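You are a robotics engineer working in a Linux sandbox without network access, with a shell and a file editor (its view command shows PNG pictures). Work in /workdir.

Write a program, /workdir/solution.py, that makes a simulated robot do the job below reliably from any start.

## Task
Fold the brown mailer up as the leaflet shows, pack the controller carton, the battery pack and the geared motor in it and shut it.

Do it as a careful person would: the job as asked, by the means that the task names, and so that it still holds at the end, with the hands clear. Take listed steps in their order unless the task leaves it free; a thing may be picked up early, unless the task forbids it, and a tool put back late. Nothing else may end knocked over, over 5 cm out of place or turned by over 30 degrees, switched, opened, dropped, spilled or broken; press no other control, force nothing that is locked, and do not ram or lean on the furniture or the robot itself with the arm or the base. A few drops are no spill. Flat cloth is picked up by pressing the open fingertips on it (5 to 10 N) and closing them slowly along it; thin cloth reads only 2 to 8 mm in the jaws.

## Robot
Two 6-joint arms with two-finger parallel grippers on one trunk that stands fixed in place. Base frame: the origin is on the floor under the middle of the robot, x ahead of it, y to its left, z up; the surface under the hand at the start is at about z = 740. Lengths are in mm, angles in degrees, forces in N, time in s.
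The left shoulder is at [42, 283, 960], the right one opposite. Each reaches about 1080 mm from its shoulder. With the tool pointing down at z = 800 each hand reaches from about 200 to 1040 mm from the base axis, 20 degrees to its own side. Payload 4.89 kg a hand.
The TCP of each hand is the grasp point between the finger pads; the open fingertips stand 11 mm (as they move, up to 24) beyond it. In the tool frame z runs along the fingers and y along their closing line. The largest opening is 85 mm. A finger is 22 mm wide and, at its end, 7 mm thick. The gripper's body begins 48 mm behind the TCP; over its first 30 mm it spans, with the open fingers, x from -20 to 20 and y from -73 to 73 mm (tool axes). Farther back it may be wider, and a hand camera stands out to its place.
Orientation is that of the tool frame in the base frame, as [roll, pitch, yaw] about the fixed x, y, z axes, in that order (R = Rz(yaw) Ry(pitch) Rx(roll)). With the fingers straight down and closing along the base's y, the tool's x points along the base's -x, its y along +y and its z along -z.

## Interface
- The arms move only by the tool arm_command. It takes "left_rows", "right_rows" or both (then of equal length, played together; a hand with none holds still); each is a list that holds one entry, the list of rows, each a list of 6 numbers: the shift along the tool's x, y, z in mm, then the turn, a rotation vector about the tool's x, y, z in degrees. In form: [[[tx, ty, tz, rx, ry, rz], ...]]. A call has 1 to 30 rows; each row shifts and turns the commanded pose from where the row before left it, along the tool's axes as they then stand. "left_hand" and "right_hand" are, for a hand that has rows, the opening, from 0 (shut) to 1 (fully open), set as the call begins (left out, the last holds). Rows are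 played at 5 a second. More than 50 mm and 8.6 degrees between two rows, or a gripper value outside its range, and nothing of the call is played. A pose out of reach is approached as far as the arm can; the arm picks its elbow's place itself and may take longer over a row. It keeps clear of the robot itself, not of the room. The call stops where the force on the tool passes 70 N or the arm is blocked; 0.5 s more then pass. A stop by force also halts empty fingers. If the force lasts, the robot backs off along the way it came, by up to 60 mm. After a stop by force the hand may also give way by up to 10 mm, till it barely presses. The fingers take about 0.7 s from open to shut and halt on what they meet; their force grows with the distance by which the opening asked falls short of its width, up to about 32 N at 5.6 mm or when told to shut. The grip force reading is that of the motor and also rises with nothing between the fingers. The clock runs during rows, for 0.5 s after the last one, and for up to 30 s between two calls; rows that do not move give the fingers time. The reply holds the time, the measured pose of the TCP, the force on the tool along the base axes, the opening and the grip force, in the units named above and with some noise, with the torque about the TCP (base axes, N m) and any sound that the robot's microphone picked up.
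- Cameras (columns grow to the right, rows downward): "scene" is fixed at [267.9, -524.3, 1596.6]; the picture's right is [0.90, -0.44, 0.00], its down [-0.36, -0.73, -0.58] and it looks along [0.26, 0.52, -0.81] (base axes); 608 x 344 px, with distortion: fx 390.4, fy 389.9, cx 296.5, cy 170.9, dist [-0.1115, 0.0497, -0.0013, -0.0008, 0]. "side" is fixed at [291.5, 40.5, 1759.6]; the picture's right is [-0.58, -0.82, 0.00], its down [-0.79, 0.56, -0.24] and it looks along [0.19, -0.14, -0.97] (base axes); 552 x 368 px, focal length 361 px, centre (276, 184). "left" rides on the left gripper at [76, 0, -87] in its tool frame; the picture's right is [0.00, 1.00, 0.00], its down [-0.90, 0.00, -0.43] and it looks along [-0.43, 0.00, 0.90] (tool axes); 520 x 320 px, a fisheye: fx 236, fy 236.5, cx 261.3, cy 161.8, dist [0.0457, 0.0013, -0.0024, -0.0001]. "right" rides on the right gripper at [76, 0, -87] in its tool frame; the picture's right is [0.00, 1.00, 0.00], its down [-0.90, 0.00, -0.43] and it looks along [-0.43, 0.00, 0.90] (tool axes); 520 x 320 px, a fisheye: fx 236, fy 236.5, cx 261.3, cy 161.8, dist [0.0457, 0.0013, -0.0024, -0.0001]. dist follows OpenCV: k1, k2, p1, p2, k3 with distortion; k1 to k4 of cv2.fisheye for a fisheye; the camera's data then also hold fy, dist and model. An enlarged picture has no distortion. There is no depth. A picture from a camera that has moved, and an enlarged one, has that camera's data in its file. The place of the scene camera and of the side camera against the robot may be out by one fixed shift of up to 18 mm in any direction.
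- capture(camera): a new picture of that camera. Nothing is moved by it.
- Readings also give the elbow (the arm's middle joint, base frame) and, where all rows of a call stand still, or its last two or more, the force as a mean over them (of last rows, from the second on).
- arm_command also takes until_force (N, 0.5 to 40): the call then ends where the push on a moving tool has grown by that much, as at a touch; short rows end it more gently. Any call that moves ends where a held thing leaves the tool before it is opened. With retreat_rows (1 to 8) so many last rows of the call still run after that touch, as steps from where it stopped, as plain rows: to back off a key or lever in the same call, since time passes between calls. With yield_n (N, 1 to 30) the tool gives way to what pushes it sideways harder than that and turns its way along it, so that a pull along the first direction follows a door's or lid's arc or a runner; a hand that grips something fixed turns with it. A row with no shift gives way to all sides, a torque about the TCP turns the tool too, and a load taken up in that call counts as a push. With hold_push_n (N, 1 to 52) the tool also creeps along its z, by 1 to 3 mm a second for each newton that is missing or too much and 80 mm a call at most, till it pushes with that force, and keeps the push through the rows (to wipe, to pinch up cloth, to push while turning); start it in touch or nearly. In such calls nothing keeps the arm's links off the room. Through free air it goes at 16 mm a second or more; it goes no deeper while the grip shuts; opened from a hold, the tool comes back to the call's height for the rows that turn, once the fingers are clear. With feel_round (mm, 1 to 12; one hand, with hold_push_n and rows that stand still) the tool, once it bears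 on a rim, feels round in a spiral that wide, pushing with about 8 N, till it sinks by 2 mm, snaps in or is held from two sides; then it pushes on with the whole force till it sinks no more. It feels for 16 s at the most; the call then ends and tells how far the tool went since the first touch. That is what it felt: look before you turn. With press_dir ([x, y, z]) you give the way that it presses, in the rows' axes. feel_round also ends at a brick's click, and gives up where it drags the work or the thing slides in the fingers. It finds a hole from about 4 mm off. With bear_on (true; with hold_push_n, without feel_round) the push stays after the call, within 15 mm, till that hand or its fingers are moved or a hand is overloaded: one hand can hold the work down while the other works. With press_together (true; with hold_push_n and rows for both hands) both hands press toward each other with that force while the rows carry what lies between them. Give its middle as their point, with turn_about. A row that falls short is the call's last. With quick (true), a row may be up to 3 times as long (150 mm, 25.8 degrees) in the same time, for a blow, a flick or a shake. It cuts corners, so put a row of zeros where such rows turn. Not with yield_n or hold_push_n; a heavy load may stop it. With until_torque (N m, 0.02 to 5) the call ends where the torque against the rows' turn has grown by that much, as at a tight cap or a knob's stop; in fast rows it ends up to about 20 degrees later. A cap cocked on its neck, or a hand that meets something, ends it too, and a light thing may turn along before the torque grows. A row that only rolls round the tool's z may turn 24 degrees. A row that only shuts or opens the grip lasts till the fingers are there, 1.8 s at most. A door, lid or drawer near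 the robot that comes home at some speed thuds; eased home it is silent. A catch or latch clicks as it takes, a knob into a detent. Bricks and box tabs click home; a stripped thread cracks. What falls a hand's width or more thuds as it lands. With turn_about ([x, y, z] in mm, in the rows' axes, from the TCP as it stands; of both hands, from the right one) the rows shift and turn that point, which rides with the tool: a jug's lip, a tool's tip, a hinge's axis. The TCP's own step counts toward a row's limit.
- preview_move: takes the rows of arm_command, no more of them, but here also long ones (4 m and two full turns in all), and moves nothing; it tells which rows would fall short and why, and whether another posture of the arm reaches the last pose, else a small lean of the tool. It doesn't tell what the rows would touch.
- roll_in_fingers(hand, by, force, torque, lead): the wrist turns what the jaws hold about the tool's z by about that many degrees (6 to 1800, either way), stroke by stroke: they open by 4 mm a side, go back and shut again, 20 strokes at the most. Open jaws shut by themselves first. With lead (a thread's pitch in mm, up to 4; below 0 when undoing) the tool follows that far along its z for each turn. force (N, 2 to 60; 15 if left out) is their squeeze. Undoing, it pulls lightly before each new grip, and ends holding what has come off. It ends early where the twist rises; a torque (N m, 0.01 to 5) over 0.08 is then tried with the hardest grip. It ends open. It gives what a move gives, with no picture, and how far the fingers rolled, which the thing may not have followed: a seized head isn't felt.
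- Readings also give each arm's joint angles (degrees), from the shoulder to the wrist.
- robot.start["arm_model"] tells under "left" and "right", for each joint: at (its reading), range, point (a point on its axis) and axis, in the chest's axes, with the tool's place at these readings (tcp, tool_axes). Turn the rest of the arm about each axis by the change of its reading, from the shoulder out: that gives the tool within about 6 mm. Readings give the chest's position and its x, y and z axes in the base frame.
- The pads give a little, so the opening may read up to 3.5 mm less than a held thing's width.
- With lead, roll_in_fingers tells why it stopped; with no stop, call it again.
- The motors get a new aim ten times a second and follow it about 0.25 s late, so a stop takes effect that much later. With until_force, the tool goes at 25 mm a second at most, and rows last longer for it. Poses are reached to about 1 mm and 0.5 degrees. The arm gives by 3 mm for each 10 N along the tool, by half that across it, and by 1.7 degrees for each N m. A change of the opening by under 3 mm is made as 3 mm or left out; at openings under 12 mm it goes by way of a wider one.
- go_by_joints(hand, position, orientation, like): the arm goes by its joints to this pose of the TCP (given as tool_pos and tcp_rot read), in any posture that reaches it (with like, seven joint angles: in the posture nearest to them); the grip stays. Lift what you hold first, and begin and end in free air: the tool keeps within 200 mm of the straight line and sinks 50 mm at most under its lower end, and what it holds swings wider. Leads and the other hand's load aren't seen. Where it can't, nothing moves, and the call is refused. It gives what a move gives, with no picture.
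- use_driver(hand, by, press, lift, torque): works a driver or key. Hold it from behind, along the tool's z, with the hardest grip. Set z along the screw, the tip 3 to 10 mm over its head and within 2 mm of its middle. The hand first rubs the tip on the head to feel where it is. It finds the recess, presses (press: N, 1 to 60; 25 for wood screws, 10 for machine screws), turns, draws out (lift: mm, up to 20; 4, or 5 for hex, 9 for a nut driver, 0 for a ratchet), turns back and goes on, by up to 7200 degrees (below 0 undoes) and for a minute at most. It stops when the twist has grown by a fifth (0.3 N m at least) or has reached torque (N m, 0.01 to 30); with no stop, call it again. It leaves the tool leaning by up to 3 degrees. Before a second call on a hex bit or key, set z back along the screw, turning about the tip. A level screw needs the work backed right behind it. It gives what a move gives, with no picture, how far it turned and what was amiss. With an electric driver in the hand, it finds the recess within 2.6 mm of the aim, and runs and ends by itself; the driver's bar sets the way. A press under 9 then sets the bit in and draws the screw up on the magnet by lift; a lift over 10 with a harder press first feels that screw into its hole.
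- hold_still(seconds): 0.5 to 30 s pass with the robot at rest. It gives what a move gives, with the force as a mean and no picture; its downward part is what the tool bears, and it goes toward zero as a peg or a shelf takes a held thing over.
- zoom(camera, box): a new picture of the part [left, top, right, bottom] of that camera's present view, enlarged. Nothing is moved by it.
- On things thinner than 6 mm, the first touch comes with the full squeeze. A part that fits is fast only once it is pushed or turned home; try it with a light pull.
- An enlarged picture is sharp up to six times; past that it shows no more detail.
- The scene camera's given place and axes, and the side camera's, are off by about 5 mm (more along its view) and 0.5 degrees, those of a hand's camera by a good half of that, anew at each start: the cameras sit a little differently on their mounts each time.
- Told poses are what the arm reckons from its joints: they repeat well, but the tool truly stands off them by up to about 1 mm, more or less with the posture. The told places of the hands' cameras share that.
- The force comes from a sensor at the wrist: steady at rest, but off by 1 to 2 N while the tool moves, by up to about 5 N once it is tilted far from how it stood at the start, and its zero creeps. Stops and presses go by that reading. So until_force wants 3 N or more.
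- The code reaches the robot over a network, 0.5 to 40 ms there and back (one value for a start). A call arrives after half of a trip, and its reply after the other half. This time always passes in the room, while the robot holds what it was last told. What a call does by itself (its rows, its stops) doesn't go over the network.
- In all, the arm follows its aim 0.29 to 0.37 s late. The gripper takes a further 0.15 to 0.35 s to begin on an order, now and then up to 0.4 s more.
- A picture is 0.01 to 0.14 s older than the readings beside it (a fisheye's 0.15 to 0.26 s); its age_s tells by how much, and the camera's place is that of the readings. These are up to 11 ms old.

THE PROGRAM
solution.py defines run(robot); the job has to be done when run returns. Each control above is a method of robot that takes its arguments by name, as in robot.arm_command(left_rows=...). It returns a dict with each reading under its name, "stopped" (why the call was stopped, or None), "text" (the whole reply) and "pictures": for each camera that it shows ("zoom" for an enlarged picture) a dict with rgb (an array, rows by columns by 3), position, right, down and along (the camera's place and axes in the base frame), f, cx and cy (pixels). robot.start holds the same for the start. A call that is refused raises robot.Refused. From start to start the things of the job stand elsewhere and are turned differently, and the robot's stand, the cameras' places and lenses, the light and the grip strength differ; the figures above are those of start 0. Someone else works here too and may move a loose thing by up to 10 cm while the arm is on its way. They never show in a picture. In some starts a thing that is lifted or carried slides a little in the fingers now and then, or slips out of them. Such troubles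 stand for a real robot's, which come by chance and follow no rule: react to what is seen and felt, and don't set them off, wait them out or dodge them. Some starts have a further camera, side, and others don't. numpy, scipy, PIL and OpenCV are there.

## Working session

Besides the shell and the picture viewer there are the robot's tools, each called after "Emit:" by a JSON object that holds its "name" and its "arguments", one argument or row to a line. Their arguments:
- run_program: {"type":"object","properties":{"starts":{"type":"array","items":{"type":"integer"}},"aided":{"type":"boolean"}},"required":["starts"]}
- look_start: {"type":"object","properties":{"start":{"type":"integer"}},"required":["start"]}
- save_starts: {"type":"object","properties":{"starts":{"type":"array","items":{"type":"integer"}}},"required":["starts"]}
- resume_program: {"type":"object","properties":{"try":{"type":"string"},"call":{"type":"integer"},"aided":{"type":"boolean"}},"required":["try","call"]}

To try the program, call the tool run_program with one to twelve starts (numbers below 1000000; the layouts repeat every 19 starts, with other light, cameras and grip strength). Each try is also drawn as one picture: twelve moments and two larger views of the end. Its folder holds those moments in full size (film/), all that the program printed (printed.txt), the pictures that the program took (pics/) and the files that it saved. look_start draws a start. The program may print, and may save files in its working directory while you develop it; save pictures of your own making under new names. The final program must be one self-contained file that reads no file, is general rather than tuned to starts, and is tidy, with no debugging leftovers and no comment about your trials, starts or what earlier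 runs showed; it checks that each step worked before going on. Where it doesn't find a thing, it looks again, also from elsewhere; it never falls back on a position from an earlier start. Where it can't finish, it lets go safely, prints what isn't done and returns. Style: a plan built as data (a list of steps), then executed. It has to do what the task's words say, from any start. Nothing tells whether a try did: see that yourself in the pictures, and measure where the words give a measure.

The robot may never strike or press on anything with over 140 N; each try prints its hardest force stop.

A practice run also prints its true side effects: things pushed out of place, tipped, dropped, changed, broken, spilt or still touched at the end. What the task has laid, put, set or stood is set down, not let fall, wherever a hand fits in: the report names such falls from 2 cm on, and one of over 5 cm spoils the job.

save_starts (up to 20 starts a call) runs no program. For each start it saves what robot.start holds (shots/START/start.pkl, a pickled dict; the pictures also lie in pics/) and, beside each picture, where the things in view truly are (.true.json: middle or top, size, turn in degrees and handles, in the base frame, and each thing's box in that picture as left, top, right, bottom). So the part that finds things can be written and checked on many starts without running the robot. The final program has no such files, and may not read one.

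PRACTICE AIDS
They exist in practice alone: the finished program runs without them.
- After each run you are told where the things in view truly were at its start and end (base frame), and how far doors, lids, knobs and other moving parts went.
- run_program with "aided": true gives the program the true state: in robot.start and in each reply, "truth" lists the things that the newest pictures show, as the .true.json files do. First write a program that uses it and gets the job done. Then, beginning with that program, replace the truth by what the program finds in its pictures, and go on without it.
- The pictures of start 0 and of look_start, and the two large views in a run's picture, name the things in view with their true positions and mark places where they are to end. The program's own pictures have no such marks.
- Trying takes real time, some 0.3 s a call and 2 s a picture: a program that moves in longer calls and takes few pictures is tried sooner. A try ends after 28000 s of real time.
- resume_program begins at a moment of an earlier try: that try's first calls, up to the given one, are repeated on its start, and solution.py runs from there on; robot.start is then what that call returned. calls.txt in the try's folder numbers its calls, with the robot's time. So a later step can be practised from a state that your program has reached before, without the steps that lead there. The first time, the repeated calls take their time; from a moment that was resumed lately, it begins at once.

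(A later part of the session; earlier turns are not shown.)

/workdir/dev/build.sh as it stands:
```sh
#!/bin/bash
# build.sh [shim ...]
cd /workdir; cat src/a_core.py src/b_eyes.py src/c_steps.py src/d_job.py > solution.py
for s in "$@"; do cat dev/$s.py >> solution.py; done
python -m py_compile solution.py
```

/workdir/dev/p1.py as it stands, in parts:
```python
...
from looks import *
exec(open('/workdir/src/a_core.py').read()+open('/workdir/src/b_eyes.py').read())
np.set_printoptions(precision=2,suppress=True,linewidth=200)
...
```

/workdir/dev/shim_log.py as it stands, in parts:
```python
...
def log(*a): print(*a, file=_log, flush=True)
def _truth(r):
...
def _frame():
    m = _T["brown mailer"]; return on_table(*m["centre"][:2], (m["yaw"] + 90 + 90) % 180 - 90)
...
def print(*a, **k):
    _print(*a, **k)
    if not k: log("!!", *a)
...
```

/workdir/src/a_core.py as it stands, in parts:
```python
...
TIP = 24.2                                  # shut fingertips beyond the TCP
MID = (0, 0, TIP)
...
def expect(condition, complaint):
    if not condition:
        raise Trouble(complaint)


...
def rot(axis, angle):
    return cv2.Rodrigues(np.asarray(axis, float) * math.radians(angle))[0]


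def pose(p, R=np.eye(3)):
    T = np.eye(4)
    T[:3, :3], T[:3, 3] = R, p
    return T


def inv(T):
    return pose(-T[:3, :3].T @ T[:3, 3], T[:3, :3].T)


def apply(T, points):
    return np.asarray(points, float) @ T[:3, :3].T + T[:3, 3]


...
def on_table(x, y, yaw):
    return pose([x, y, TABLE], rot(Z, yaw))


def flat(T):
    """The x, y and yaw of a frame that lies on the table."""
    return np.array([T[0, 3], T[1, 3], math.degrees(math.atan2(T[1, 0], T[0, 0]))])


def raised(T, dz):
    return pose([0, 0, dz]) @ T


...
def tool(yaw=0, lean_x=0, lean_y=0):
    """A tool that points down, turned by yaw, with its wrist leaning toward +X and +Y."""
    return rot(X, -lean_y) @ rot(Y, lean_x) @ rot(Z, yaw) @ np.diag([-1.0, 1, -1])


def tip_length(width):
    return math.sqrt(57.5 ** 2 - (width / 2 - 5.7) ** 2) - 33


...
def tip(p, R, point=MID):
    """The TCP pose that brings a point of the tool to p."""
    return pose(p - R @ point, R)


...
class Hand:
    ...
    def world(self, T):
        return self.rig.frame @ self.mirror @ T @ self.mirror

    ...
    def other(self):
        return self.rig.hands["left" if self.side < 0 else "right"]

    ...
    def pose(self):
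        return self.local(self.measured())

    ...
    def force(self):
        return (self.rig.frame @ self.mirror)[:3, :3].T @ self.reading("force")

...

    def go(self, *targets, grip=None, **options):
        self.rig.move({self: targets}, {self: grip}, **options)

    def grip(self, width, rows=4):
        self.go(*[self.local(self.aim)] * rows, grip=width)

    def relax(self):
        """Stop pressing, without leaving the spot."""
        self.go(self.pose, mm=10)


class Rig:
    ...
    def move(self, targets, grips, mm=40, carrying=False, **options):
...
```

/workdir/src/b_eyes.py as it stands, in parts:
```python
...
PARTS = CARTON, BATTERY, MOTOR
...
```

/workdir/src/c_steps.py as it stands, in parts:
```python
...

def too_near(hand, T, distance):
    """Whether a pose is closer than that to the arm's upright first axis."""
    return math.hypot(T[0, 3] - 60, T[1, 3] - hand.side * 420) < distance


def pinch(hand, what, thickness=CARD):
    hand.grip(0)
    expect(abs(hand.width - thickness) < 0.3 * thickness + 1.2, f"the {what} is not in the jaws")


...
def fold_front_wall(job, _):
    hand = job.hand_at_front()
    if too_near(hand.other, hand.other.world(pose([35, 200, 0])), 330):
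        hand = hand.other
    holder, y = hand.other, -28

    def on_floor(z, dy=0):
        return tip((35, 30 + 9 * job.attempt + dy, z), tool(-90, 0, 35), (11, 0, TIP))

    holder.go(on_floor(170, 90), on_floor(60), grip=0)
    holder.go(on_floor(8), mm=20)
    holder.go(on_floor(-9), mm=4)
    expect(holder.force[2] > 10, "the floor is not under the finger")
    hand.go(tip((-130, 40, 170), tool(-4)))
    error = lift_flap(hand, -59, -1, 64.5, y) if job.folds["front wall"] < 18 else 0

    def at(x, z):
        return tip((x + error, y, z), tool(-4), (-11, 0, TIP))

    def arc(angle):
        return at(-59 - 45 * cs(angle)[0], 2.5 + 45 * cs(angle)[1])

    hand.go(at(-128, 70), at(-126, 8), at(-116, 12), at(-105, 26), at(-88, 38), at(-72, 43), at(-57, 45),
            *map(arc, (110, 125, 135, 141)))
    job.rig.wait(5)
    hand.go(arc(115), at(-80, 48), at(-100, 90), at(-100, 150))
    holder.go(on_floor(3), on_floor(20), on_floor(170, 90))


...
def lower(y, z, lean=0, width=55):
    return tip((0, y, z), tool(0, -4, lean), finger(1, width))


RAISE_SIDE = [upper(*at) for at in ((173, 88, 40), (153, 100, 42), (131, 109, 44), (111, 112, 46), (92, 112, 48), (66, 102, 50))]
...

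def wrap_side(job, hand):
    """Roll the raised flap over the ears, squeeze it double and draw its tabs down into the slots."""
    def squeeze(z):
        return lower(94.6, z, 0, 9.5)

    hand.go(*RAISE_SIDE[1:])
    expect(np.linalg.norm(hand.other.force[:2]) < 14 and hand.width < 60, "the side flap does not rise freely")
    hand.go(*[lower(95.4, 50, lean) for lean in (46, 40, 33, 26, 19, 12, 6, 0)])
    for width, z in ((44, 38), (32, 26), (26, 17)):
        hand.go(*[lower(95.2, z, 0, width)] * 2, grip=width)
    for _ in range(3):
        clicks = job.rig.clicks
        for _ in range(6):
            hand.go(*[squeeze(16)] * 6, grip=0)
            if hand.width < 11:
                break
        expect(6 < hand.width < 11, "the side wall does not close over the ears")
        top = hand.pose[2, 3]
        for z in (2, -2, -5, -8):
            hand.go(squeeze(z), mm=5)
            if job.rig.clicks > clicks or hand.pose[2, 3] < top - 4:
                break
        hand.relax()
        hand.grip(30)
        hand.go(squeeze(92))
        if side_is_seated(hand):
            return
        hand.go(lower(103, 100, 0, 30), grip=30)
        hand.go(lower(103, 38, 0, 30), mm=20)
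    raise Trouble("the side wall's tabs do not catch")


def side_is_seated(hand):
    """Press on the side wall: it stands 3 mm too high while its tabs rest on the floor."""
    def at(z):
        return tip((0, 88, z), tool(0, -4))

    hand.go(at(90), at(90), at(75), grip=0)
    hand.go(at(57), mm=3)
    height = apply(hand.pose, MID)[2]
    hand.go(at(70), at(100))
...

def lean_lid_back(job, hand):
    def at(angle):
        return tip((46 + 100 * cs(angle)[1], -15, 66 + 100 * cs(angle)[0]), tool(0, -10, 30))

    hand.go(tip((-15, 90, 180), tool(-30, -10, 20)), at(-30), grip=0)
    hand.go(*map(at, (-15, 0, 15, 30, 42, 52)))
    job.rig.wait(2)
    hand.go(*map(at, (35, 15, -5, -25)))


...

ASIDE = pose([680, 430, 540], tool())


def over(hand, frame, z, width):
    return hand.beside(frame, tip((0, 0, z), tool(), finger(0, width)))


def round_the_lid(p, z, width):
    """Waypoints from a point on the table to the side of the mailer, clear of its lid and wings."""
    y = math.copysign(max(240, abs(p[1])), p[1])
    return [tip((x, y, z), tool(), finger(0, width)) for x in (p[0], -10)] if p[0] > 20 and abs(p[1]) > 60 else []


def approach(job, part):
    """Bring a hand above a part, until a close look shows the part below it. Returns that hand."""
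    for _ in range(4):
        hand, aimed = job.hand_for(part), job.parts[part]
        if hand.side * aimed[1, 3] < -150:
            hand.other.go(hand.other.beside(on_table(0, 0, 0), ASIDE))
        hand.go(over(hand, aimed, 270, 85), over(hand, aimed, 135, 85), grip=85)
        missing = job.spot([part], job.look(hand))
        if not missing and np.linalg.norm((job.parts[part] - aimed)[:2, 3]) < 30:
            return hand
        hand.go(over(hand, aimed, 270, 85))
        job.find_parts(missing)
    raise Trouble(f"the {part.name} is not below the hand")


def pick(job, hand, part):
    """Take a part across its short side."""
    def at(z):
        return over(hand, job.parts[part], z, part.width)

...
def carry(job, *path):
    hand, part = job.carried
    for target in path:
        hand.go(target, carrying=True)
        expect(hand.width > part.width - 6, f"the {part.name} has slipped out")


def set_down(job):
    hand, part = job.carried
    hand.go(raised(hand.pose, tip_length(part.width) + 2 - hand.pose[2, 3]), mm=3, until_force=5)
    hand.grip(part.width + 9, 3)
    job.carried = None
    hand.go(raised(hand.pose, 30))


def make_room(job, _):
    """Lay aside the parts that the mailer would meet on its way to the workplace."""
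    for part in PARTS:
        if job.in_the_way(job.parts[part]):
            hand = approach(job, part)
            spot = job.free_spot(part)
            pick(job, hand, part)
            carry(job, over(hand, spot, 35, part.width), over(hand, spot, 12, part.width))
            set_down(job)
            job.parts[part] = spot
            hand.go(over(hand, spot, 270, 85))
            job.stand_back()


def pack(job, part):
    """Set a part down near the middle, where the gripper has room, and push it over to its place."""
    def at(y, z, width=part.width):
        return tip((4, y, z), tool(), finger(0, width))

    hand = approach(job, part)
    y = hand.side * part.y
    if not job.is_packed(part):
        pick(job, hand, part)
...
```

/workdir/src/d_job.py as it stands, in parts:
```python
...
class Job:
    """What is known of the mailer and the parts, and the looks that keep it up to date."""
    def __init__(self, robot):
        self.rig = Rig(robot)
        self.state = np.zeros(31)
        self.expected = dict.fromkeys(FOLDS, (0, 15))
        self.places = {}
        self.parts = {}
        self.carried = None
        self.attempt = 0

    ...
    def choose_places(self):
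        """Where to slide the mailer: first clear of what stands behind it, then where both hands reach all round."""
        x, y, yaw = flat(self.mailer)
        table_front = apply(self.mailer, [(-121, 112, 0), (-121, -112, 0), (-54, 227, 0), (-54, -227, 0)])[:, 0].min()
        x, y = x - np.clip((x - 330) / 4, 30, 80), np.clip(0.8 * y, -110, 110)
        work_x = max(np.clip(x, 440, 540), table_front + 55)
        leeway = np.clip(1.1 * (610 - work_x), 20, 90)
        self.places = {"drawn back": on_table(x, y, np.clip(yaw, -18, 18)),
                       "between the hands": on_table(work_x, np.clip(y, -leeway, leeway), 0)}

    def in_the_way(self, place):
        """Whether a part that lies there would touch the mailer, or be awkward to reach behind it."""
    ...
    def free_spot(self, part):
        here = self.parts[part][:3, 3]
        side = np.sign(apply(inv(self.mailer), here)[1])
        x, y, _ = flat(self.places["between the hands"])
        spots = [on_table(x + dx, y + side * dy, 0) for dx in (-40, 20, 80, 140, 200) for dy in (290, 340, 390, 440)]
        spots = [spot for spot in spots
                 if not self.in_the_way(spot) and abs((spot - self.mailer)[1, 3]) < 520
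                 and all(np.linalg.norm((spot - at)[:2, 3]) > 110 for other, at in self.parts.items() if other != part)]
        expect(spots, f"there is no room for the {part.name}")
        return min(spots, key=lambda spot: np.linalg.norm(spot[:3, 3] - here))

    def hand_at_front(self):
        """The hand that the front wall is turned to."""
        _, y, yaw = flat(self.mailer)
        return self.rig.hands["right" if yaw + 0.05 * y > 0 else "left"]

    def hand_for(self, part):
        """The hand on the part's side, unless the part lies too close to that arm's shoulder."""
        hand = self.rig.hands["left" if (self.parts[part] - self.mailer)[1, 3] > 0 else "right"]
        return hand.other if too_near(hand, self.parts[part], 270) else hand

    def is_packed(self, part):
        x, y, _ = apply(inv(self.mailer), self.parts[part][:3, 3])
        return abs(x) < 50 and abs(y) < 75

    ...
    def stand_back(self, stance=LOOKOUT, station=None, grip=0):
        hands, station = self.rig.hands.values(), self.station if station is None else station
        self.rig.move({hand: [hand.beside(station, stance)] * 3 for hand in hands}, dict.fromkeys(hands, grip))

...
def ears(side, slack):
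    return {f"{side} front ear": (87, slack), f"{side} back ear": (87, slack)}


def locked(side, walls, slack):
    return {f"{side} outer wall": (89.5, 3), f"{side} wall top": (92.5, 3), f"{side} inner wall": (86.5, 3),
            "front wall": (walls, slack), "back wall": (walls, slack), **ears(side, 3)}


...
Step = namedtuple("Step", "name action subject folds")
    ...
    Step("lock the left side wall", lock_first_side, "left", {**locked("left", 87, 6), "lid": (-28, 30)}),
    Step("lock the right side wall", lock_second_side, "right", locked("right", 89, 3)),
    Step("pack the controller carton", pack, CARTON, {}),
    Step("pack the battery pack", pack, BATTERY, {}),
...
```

```bash
cd /workdir && cat > dev/x.py <<'E'

def run(robot):
    job = Job(robot); rig = job.rig; _truth(robot.start); rig.frame = _frame(); job.state[:3] = flat(rig.frame); job.stand_back()
    hand = job.hand_at_front(); holder = hand.other
    edge = (-11, 0, TIP)
    def at(r, z): return tip((-59 - r, -28, z), tool(-4, 2), edge)
    V = dict(A=(-90, 35, 0, -9, 0), B=(-90, 35, 0, -5, 0), C=(-90, 35, 40, -9, 0), D=(-90, 35, 0, -9, -3), E=(-90, 15, 0, -9, 0), F=(-90, 35, 40, -9, -3))
    res = {k: [] for k in V}
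    for rep in range(5):
        for k, (yaw, lean, w, depth, pre) in V.items():
            rig.frame = _frame()
            def on_floor(z, dx=0): return tip((30 + dx, 30 + 2 * rep, z), tool(yaw, 0, lean), (11, 0, tip_length(w)))
            log("==", k); before = rig.frame
            try:
                rig.move({holder: [on_floor(60), on_floor(20), on_floor(20), on_floor(20)], hand: [at(75, 60), at(72, 20)]}, {holder: w, hand: 0})
                rig.move({holder: [on_floor(8), on_floor(4), on_floor(0), on_floor(-4), on_floor(depth), on_floor(depth, pre)], hand: [at(70, 6), at(68, -1)]}, {})
                hand.go(at(62, -1), at(59, -1), mm=3)
                hand.go(at(57, -1), at(55.5, -1), mm=3)
                res[k].append("%.0f/%.0f/%.0f" % (-hand.force[0], holder.force[0], flat(inv(before) @ _frame())[0]))
            except Trouble as t: res[k].append("STOP")
            hand.go(at(70, 2), at(72, 20)); holder.go(on_floor(20))
            if flat(_frame())[0] > 420:
                holder.go(on_floor(-3), mm=5); holder.go(on_floor(-3, -30), mm=5); holder.go(on_floor(20, -30))
    for k in V: print(k, res[k])
E
dev/build.sh shim_log x
```

```text
(no output)
```

Emit:
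{"name": "run_program", "arguments": {
  "starts": [22],
  "aided": true
}}

```text
start 22: the program ran to its end; ended at 279 s after 197 calls; force stops 9, the hardest at 70 N; side effects: none; picture: runs/065_start22/film.png
truly, at the start (base frame, mm): brown mailer middle [387.0, 27.0, 741.0], turned -78.0 degrees; controller carton middle [409.0, -316.0, 749.0], turned -175.0 degrees; brown mailer inside top [391.0, 28.0, 743.0], turned -78.0 degrees; battery pack middle [375.0, 324.0, 749.0], turned 152.0 degrees; geared motor middle [430.0, 424.0, 749.0], turned -87.0 degrees; brown mailer right back ear middle [499.0, -68.0, 741.0], turned to 0.0 degrees (shut 90.0, open 0.0); brown mailer right lid wing middle [587.0, -39.0, 741.0], turned to 0.0 degrees (shut 90.0, open 0.0); brown mailer right wall top middle [421.0, -131.0, 741.0], turned to 0.0 degrees (shut 90.0, open 0.0); brown mailer right outer wall middle [413.0, -96.0, 741.0], turned to -0.0 degrees (shut 90.0, open 0.0); brown mailer right inner wall middle [428.0, -166.0, 741.0], turned to 0.0 degrees (shut 90.0, open 0.0); brown mailer back wall middle [477.0, 46.0, 741.0], turned to -0.0 degrees (shut 90.0, open 0.0); brown mailer lid middle [565.0, 65.0, 741.0], turned to -0.0 degrees (shut 90.0, open 0.0); brown mailer tuck flap middle [649.0, 82.0, 741.0], turned to -0.0 degrees (shut 90.0, open 0.0); leaflet middle [849.0, -28.0, 873.0], turned -89.0 degrees; brown mailer right front ear middle [323.0, -105.0, 741.0], turned to -0.0 degrees (shut 90.0, open 0.0); brown mailer left lid wing middle [544.0, 169.0, 741.0], turned to 0.0 degrees (shut 90.0, open 0.0)
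truly, at the end (base frame, mm): brown mailer middle [410.0, 24.0, 741.0], turned -73.0 degrees; controller carton middle [409.0, -316.0, 749.0], turned -175.0 degrees; brown mailer inside top [414.0, 25.0, 743.0], turned -73.0 degrees; battery pack middle [375.0, 324.0, 749.0], turned 152.0 degrees; geared motor middle [430.0, 424.0, 749.0], turned -87.0 degrees; brown mailer front wall middle [323.0, -3.0, 742.0], turned to 1.2 degrees (shut 90.0, open 0.0); brown mailer back wall middle [498.0, 51.0, 742.0], turned to 0.0 degrees (shut 90.0, open 0.0); brown mailer left outer wall middle [373.0, 144.0, 742.0], turned to 0.4 degrees (shut 90.0, open 0.0); brown mailer left back ear middle [462.0, 161.0, 742.0], turned to 1.3 degrees (shut 90.0, open 0.0); brown mailer left front ear middle [290.0, 108.0, 742.0], turned to 0.3 degrees (shut 90.0, open 0.0); brown mailer left wall top middle [363.0, 178.0, 742.0], turned to -0.1 degrees (shut 90.0, open 0.0); brown mailer right front ear middle [358.0, -114.0, 742.0], turned to 0.4 degrees (shut 90.0, open 0.0); brown mailer left inner wall middle [352.0, 212.0, 742.0], turned to -0.1 degrees (shut 90.0, open 0.0); brown mailer lid middle [584.0, 77.0, 742.0], turned to -0.0 degrees (shut 90.0, open 0.0); brown mailer left lid wing middle [553.0, 179.0, 742.0], turned to 0.2 degrees (shut 90.0, open 0.0); brown mailer right back ear middle [531.0, -61.0, 742.0], turned to 0.1 degrees (shut 90.0, open 0.0)
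truly, parts that move: brown mailer right back ear turns from 90 (shut) to 0 (open) degrees: 0 at the start, 0 to 0.1 on the way, 0.1 at the end; brown mailer right lid wing turns from 90 (shut) to 0 (open) degrees: 0 at the start, 0 to 0 on the way, 0 at the end; brown mailer right wall top turns from 90 (shut) to 0 (open) degrees: 0 at the start, 0 to 0 on the way, 0 at the end; brown mailer right outer wall turns from 90 (shut) to 0 (open) degrees: -0 at the start, -0 to 0.3 on the way, 0.1 at the end; brown mailer right inner wall turns from 90 (shut) to 0 (open) degrees: 0 at the start, 0 to 0 on the way, 0 at the end; brown mailer back wall turns from 90 (shut) to 0 (open) degrees: -0 at the start, -0 to 0.1 on the way, 0 at the end; brown mailer lid turns from 90 (shut) to 0 (open) degrees: -0 at the start, -0.1 to -0 on the way, -0 at the end; brown mailer tuck flap turns from 90 (shut) to 0 (open) degrees: -0 at the start, -0 to -0 on the way, -0 at the end
A ['STOP', 'STOP', 'STOP', '18/2/3', '16/2/3']
B ['17/4/3', '16/4/3', '17/5/4', '13/5/4', '15/5/4']
C ['STOP', '17/2/3', '17/2/3', 'STOP', '17/2/3']
D ['21/5/1', 'STOP', 'STOP', '20/7/1', '22/8/1']
E ['15/0/3', '17/1/3', '16/-0/3', 'STOP', '15/1/3']
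F ['20/4/1', 'STOP', '22/6/0', '21/5/2', '20/6/2']
```

```bash
cd /workdir && sed -i 's/^    V = dict(.*/    V = dict(B=(-90, 35, 0, -5, 0), G=(-90, 35, 0, -5, -3), H=(-90, 35, 40, -5, -3), I=(-90, 35, 0, -4, -3))/; s/range(5)/range(11)/; s/30 + 2 \* rep/30 + rep/' dev/x.py && dev/build.sh shim_log x; awk '/^== A/{n++} n==1' runs/065_start22/log.txt | head -8 | cut -c1-200;  grep -B1 "passed its" runs/065_start22/log.txt | cut -c1-130
```

```text
== A
7 run:1271 L(30,21,26) w0.0 R(-142,-27,21) w0.0 | 
8 run:1272 L(30,21,8) e-0,0,11 F-4,1,30 w0.0 R(-138,-27,-0) w0.0 | 
10 run:1273 l(30,21,8) e0,0,11 F-2,0,29 w0.0 R(-134,-27,0) e-5,0,1 F-14,0,6 w0.0 | 
11 run:1274 R(-132,-27,0) e-6,0,1 w0.0 |  @4,0,-0 t0 stopped in row 2 (left hand): the force on the tool passed its limit at 70 N (the readings
12 run:1277 R(-142,-27,20) w0.0 |  @4,0,-0 t0
13 run:1277 L(30,21,25) w0.0 |  @4,0,-0 t0
== B
10 run:1273 l(30,21,8) e0,0,11 F-2,0,29 w0.0 R(-134,-27,0) e-5,0,1 F-14,0,6 w0.0 | 
11 run:1274 R(-132,-27,0) e-6,0,1 w0.0 |  @4,0,-0 t0 stopped in row 2 (left hand): the force on the tool passed its limit at 70 N 
--
27 run:1273 l(31,21,8) e1,-0,11 F-0,1,30 w41.1 R(-135,-27,-0) e-5,0,1 F-16,1,3 w0.0 | 
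28 run:1274 R(-133,-27,0) e-7,0,1 w0.0 |  @3,0,-0 t0 stopped in row 2 (left hand): the force on the tool passed its limit at 70 N 
--
62 run:1273 l(31,23,9) e0,0,11 F-2,0,29 w0.0 R(-134,-27,-0) e-5,-0,1 F-14,-0,5 w0.0 | 
63 run:1274 R(-133,-27,0) e-7,-0,1 w0.0 |  @4,-1,-0 t0 stopped in row 2 (left hand): the force on the tool passed its limit at 70 
--
88 run:1273 l(30,23,8) e3,0,11 F5,0,27 w0.0 R(-135,-27,0) e-6,0,1 F-17,0,4 w0.0 | 
89 run:1274 R(-133,-27,0) e-7,0,1 w0.0 |  @4,0,-0 t0 stopped in row 2 (left hand): the force on the tool passed its limit at 70 N 
--
105 run:1273 l(30,22,8) e3,-1,11 F2,-1,29 w41.7 R(-135,-28,0) e-5,-1,1 F-14,-1,2 w0.0 | 
107 run:1274 R(-134,-27,0) e-8,-0,1 w0.0 |  @4,0,-0 t0 stopped in row 2 (left hand): the force on the tool passed its limit at 70 
--
112 run:1272 L(30,25,8) e-0,-0,11 F-5,2,31 w0.0 R(-138,-27,-0) w0.0 | 
114 run:1273 R(-135,-27,0) e-6,0,1 w0.0 |  @2,-0,1 t0 stopped in row 4 (left hand): the force on the tool passed its limit at 70 N
--
143 run:1273 l(30,25,8) e3,0,11 F3,0,26 w0.0 R(-135,-27,0) e-6,0,1 F-15,-1,6 w0.0 | 
144 run:1274 R(-133,-27,0) e-7,-0,1 w0.0 |  @4,0,1 t0 stopped in row 2 (left hand): the force on the tool passed its limit at 70 N
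--
187 run:1273 l(31,27,8) e1,0,11 F-1,2,31 w41.1 R(-134,-27,0) e-5,0,1 F-12,-1,3 w0.0 | 
188 run:1274 R(-131,-27,0) e-6,0,1 w0.0 |  @5,-0,-0 t0 stopped in row 2 (left hand): the force on the tool passed its limit at 70 
--
210 run:1273 l(30,25,5) e0,0,11 F-4,3,28 w0.0 R(-134,-28,0) e-5,-0,1 F-11,1,3 w0.0 | 
210 run:1274 R(-133,-27,0) e-7,-0,1 w0.0 |  @4,-0,0 t0 stopped in row 2 (left hand): the force on the tool passed its limit at 70 
```

Emit:
{"name": "run_program", "arguments": {
  "starts": [22],
  "aided": true
}}

```text
start 22: the program ran to its end; ended at 413 s after 296 calls; force stops 0; side effects: none; picture: runs/066_start22/film.png
truly, at the start (base frame, mm): brown mailer middle [387.0, 27.0, 741.0], turned -78.0 degrees; controller carton middle [409.0, -316.0, 749.0], turned -175.0 degrees; brown mailer inside top [391.0, 28.0, 743.0], turned -78.0 degrees; battery pack middle [375.0, 324.0, 749.0], turned 152.0 degrees; geared motor middle [430.0, 424.0, 749.0], turned -87.0 degrees; brown mailer right back ear middle [499.0, -68.0, 741.0], turned to 0.0 degrees (shut 90.0, open 0.0); brown mailer right lid wing middle [587.0, -39.0, 741.0], turned to 0.0 degrees (shut 90.0, open 0.0); brown mailer right wall top middle [421.0, -131.0, 741.0], turned to 0.0 degrees (shut 90.0, open 0.0); brown mailer right outer wall middle [413.0, -96.0, 741.0], turned to -0.0 degrees (shut 90.0, open 0.0); brown mailer right inner wall middle [428.0, -166.0, 741.0], turned to 0.0 degrees (shut 90.0, open 0.0); brown mailer back wall middle [477.0, 46.0, 741.0], turned to -0.0 degrees (shut 90.0, open 0.0); brown mailer lid middle [565.0, 65.0, 741.0], turned to -0.0 degrees (shut 90.0, open 0.0); brown mailer tuck flap middle [649.0, 82.0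, 741.0], turned to -0.0 degrees (shut 90.0, open 0.0); leaflet middle [849.0, -28.0, 873.0], turned -89.0 degrees; brown mailer right front ear middle [323.0, -105.0, 741.0], turned to -0.0 degrees (shut 90.0, open 0.0); brown mailer left lid wing middle [544.0, 169.0, 741.0], turned to 0.0 degrees (shut 90.0, open 0.0)
truly, at the end (base frame, mm): brown mailer middle [420.0, 20.0, 741.0], turned -64.0 degrees; controller carton middle [409.0, -316.0, 749.0], turned -175.0 degrees; brown mailer inside top [424.0, 22.0, 743.0], turned -64.0 degrees; battery pack middle [375.0, 324.0, 749.0], turned 152.0 degrees; geared motor middle [430.0, 424.0, 749.0], turned -87.0 degrees; brown mailer front wall middle [338.0, -19.0, 742.0], turned to 1.2 degrees (shut 90.0, open 0.0); brown mailer back wall middle [503.0, 59.0, 742.0], turned to 0.0 degrees (shut 90.0, open 0.0); brown mailer left outer wall middle [366.0, 134.0, 742.0], turned to 0.2 degrees (shut 90.0, open 0.0); brown mailer left back ear middle [451.0, 164.0, 742.0], turned to 1.1 degrees (shut 90.0, open 0.0); brown mailer left front ear middle [289.0, 86.0, 742.0], turned to 0.3 degrees (shut 90.0, open 0.0); brown mailer left wall top middle [350.0, 166.0, 742.0], turned to -0.1 degrees (shut 90.0, open 0.0); brown mailer right front ear middle [389.0, -124.0, 742.0], turned to 0.4 degrees (shut 90.0, open 0.0); brown mailer left inner wall middle [335.0, 198.0, 742.0], turned to -0.1 degrees (shut 90.0, open 0.0); brown mailer lid middle [584.0, 98.0, 742.0], turned to -0.0 degrees (shut 90.0, open 0.0); brown mailer left lid wing middle [539.0, 194.0, 742.0], turned to 0.2 degrees (shut 90.0, open 0.0); brown mailer right outer wall middle [475.0, -94.0, 742.0], turned to 0.1 degrees (shut 90.0, open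 0.0)
truly, parts that move: brown mailer right back ear turns from 90 (shut) to 0 (open) degrees: 0 at the start, 0 to 0.1 on the way, 0 at the end; brown mailer right lid wing turns from 90 (shut) to 0 (open) degrees: 0 at the start, 0 to 0 on the way, 0 at the end; brown mailer right wall top turns from 90 (shut) to 0 (open) degrees: 0 at the start, 0 to 0 on the way, 0 at the end; brown mailer right outer wall turns from 90 (shut) to 0 (open) degrees: -0 at the start, -0 to 0.4 on the way, 0.1 at the end; brown mailer right inner wall turns from 90 (shut) to 0 (open) degrees: 0 at the start, 0 to 0 on the way, 0 at the end; brown mailer back wall turns from 90 (shut) to 0 (open) degrees: -0 at the start, -0 to 0.1 on the way, 0 at the end; brown mailer lid turns from 90 (shut) to 0 (open) degrees: -0 at the start, -0.2 to -0 on the way, -0 at the end; brown mailer tuck flap turns from 90 (shut) to 0 (open) degrees: -0 at the start, -0 to -0 on the way, -0 at the end
B ['15/4/4', '13/4/5', '14/4/4', '13/5/4', '14/5/4', '15/5/4', '14/4/5', '13/4/4', '14/4/4', '14/5/4', '13/4/4']
G ['16/5/4', '16/8/4', '14/9/4', '15/7/4', '16/9/3', '13/5/5', '16/7/4', '13/5/4', '14/6/4', '16/7/3', '14/7/4']
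H ['14/5/4', '14/7/4', '13/4/5', '14/6/4', '11/5/4', '12/5/6', '13/6/5', '12/6/4', '11/6/4', '14/6/4', '13/6/4']
I ['15/6/3', '14/6/4', '14/7/5', '13/6/4', '14/6/5', '11/5/6', '14/7/4', '17/8/4', '14/6/5', '12/7/4', '14/7/4']
```

```bash
cd /workdir && cat > dev/ed.py <<'E'
def sub(f,a,b):
    s=open(f).read(); assert s.count(a)==1,(f,a,s.count(a)); open(f,'w').write(s.replace(a,b))
def between(f,a,b,new):
    s=open(f).read(); i=s.index(a); j=s.index(b,i); open(f,'w').write(s[:i]+new+s[j:])
a='/workdir/src/a_core.py'; b='/workdir/src/b_eyes.py'; c='/workdir/src/c_steps.py'; d='/workdir/src/d_job.py'
E
cd dev && python - <<'E'
from ed import *
between(c,'def too_near(','def pinch(','')
sub(a,'''    def go(self, *targets''','''    def distance(self, T):
        """How far a pose in the base frame is from the arm's upright first axis."""
        return math.hypot(T[0, 3] - 60, T[1, 3] - self.side * 420)

    def go(self, *targets''')
sub(c,"if too_near(hand.other, hand.other.world(pose([35, 200, 0])), 330):","if hand.other.distance(hand.other.world(pose([35, 200, 0]))) < 330:")
sub(c,'''    def on_floor(z, dy=0):
        return tip((35, 30 + 9 * job.attempt + dy, z), tool(-90, 0, 35), (11, 0, TIP))

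    holder.go(on_floor(170, 90), on_floor(60), grip=0)
    holder.go(on_floor(8), mm=20)
    holder.go(on_floor(-9), mm=4)
''','''    def on_floor(z, y=30, x=35):
        return tip((x, y, z), tool(-90, 0, 35), (11, 0, TIP))

    holder.go(on_floor(170, 120), on_floor(60), grip=0)
    holder.go(on_floor(8), mm=20)
    holder.go(on_floor(-5), on_floor(-5, x=32), mm=4)
''')
sub(c,"holder.go(on_floor(3), on_floor(20), on_floor(170, 90))","holder.go(on_floor(3), on_floor(20), on_floor(170, 120))")
between(c,'def wrap_side(','def lean_lid_back(','''def wrap_side(job, hand):
    """Raise the side flap and roll it over the ears."""
    hand.go(*RAISE_SIDE[1:])
    expect(np.linalg.norm(hand.other.force[:2]) < 14 and hand.width < 60, "the side flap does not rise freely")
    hand.go(*[lower(95.4, 50, lean) for lean in (46, 40, 33, 26, 19, 12, 6, 0)])
    for width, z in ((44, 38), (32, 26), (26, 17)):
        hand.go(*[lower(95.2, z, 0, width)] * 2, grip=width)
    squeeze_side(job, hand)


def squeeze_side(job, hand):
    """Squeeze the side wall double and draw its tabs down into the slots."""
    def at(z):
        return lower(94.6, z, 0, 9.5)

    clicks = job.rig.clicks
    # The inner wall has to rise a little while its tabs slide over the floor.
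    for z in (16, 20, 22, 24, 20, 26, 22, 28):
        hand.go(*[at(z)] * 6, grip=0)
        if hand.width < 11:
            break
    expect(6 < hand.width < 11, "the side wall does not close over the ears")
    top = hand.pose
    for depth in (15, 19, 22):
        hand.go(raised(at(0), apply(top, MID)[2] - 1 - depth), mm=5)
        if job.rig.clicks > clicks:
            job.latched.add(hand)
        if hand in job.latched or hand.pose[2, 3] < top[2, 3] - 4:
            break
    hand.relax()
    hand.grip(30)
    hand.go(at(92))


def press_tabs_home(job, hand):
    """Press on the side wall. It stands 3 mm too high while its tabs rest on the floor."""
    def at(z):
        return tip((0, 88, z), tool(0, -4))

    hand.go(tip((-20, 130, 190), tool(-30, -4)))
    if job.attempt or hand not in job.latched:
        hand.go(lower(105, 100, 0, 36), grip=36)
        hand.go(lower(105, 38, 0, 36), lower(100, 25, 0, 36), mm=20)
        squeeze_side(job, hand)
    hand.go(at(100), at(90), at(90), at(75), grip=0)
    hand.go(at(56), mm=3)
    height = apply(hand.pose, MID)[2]
    hand.go(at(70), at(100))
    expect(64 < height < 68.5 + 0.3 * job.attempt, "the side wall's tabs are not in their slots")


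''')
between(c,'ASIDE = pose','def over(','''CLOSEST = 270                               # how near the wrist can come to the arm's first axis at table height


''')
sub(c,'''def round_the_lid(''','''def grasp_frame(hand, place):
    """A part's frame, leaned about the closing line as far as it takes to keep the wrist off the shoulder."""
    frames = [place @ pose([0, 0, 0.15 * abs(lean)], rot(Y, lean)) for lean in (0, 10, -10, 20, -20, 30, -30)]
    return max(frames, key=lambda frame: min(CLOSEST, hand.distance(frame @ pose(260 * Z))))


def round_the_lid(''')
between(c,'        hand, aimed = job.hand_for(part)','        missing = job.spot','''        hand = job.hand_for(part)
        aimed = grasp_frame(hand, job.parts[part])
        hand.go(over(hand, aimed, 270, 85), over(hand, aimed, 135, 85), grip=85)
''')
sub(c,"return over(hand, job.parts[part], z, part.width)","return over(hand, grasp_frame(hand, job.parts[part]), z, part.width)")
between(c,'def make_room(','def pack(','''def lay_aside(job, hand, part):
    """Move a part, turned as it is, to a free spot beside the workplace."""
    spot = job.free_spot(part)
    there = spot @ inv(job.parts[part]) @ grasp_frame(hand, job.parts[part])
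    pick(job, hand, part)
    carry(job, over(hand, there, 35, part.width), over(hand, there, 12, part.width))
    set_down(job)
    job.parts[part] = spot
    hand.go(raised(hand.pose, 200))


def make_room(job, _):
    """Lay aside the parts that the mailer would meet on its way to the workplace."""
    for part in PARTS:
        if job.in_the_way(job.parts[part]):
            lay_aside(job, approach(job, part), part)
            job.stand_back()


''')
sub(c,'''    hand = approach(job, part)
    y = hand.side * part.y
''','''    hand = approach(job, part)
    if hand.distance(job.parts[part]) < CLOSEST:
        lay_aside(job, hand, part)
        hand = approach(job, part)
    y = hand.side * part.y
''')
between(d,'    def hand_for(','    def is_packed','''    def hand_for(self, part):
        return self.rig.hands["left" if (self.parts[part] - self.mailer)[1, 3] > 0 else "right"]

''')
sub(d,"        self.carried = None\n        self.attempt = 0","        self.latched = set()\n        self.carried = None\n        self.attempt = 0")
sub(d,"spots = [on_table(x + dx, y + side * dy, 0) for","spots = [on_table(x + dx, y + side * dy, flat(self.parts[part])[2]) for")
sub(d,"np.clip(0.8 * y, -110, 110)","np.clip(0.8 * y, -75, 75)")
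sub(d,'''    Step("lock the right side wall", lock_second_side, "right", locked("right", 89, 3)),
''','''    Step("press the left tabs home", press_tabs_home, "left", {}),
    Step("lock the right side wall", lock_second_side, "right", locked("right", 89, 3)),
    Step("press the right tabs home", press_tabs_home, "right", {}),
''')
E
sed -i '/side_is_seated/d' dry.py
python dry4.py $(seq 0 18) 2>&1 | tail -20
cat > rep.sh <<'E'
#!/bin/bash
# rep.sh run: troubles, end state and worst errors only
for d in /workdir/runs/$1*; do python - $d <<'P'
import sys,re
d=sys.argv[1]; L=open(d+'/log.txt').read().split('\n'); n=0; o=[]; w=[0,0,0]; seen=set(); sq=[]
for l in L:
    if l.startswith('=='): n+=1
    elif l.startswith('!!'): o.append(f'[{n}] '+l.split(': ',1)[-1][:70])
    elif 'MISSING' in l: o.append(f'[{n}] '+l.strip())
    elif ' seen ' in l and 'ERR' in l:
        e=[abs(float(x)) for x in re.search(r'ERR \[(.*?)\]',l).group(1).split()]; w=[max(a,b) for a,b in zip(w,e)]
        x=[t for t in re.findall(r'(\w+)=(-?\d+)',l.split('ERR')[1]) if abs(int(t[1]))>8 and t[0] not in seen]; seen|={t[0] for t in x}
        if x: o.append(f'[{n}] err {x}')
    elif 'squeeze_side' in l and not 'w3' in l.split('|')[0][-7:]: sq.append(('C' if 'click' in l else 'o' if re.search(r'[LR]\([^lr]*w(1[1-9]|2\d)\.',l) else '.'))
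    elif 'press_tabs' in l and re.search(r'F\S+,[123]\d ',l): sq.append(re.search(r'[LR]\(\S+,(\d+)\)',l).group(1)+' ')
parts=[re.sub(r'[ .]+',' ',l.split('ERR')[0].split('[')[1]).strip(' ]') for l in L if l.startswith('   part') and 'MISSING' not in l][-3:]
t=[l.split()[0] for l in L if re.match(r'\d+ ',l)][-1]
print('##',d.split('/')[-1],'t',t,w,'/'.join(parts),''.join(sq),'; '.join(o))
P
done
E
cd ..; dev/build.sh shim_log shim_eyes
```

```text
0 [381. -74.   0.]
1 [333.  34.  20.]
2 [572. -88.  15.]
3 [387.  27.  12.]
4 [ 507. -258.   43.]
5 [405.  19. -32.]
6 [403. -55.  16.]
7 [402. -89. -13.]
8 [682.  34.  16.]
9 [ 445. -110.  -25.]
10 [399. 136. -15.]
11 [424.  11. -23.]
12 [ 373. -113.  -24.]
13 [378. -56.  21.]
14 [481.  49. -36.]
15 [401. -99.   2.]
16 [326.   4.  11.]
17 [360.  31. -18.]
18 [385.  22.  -6.]
```

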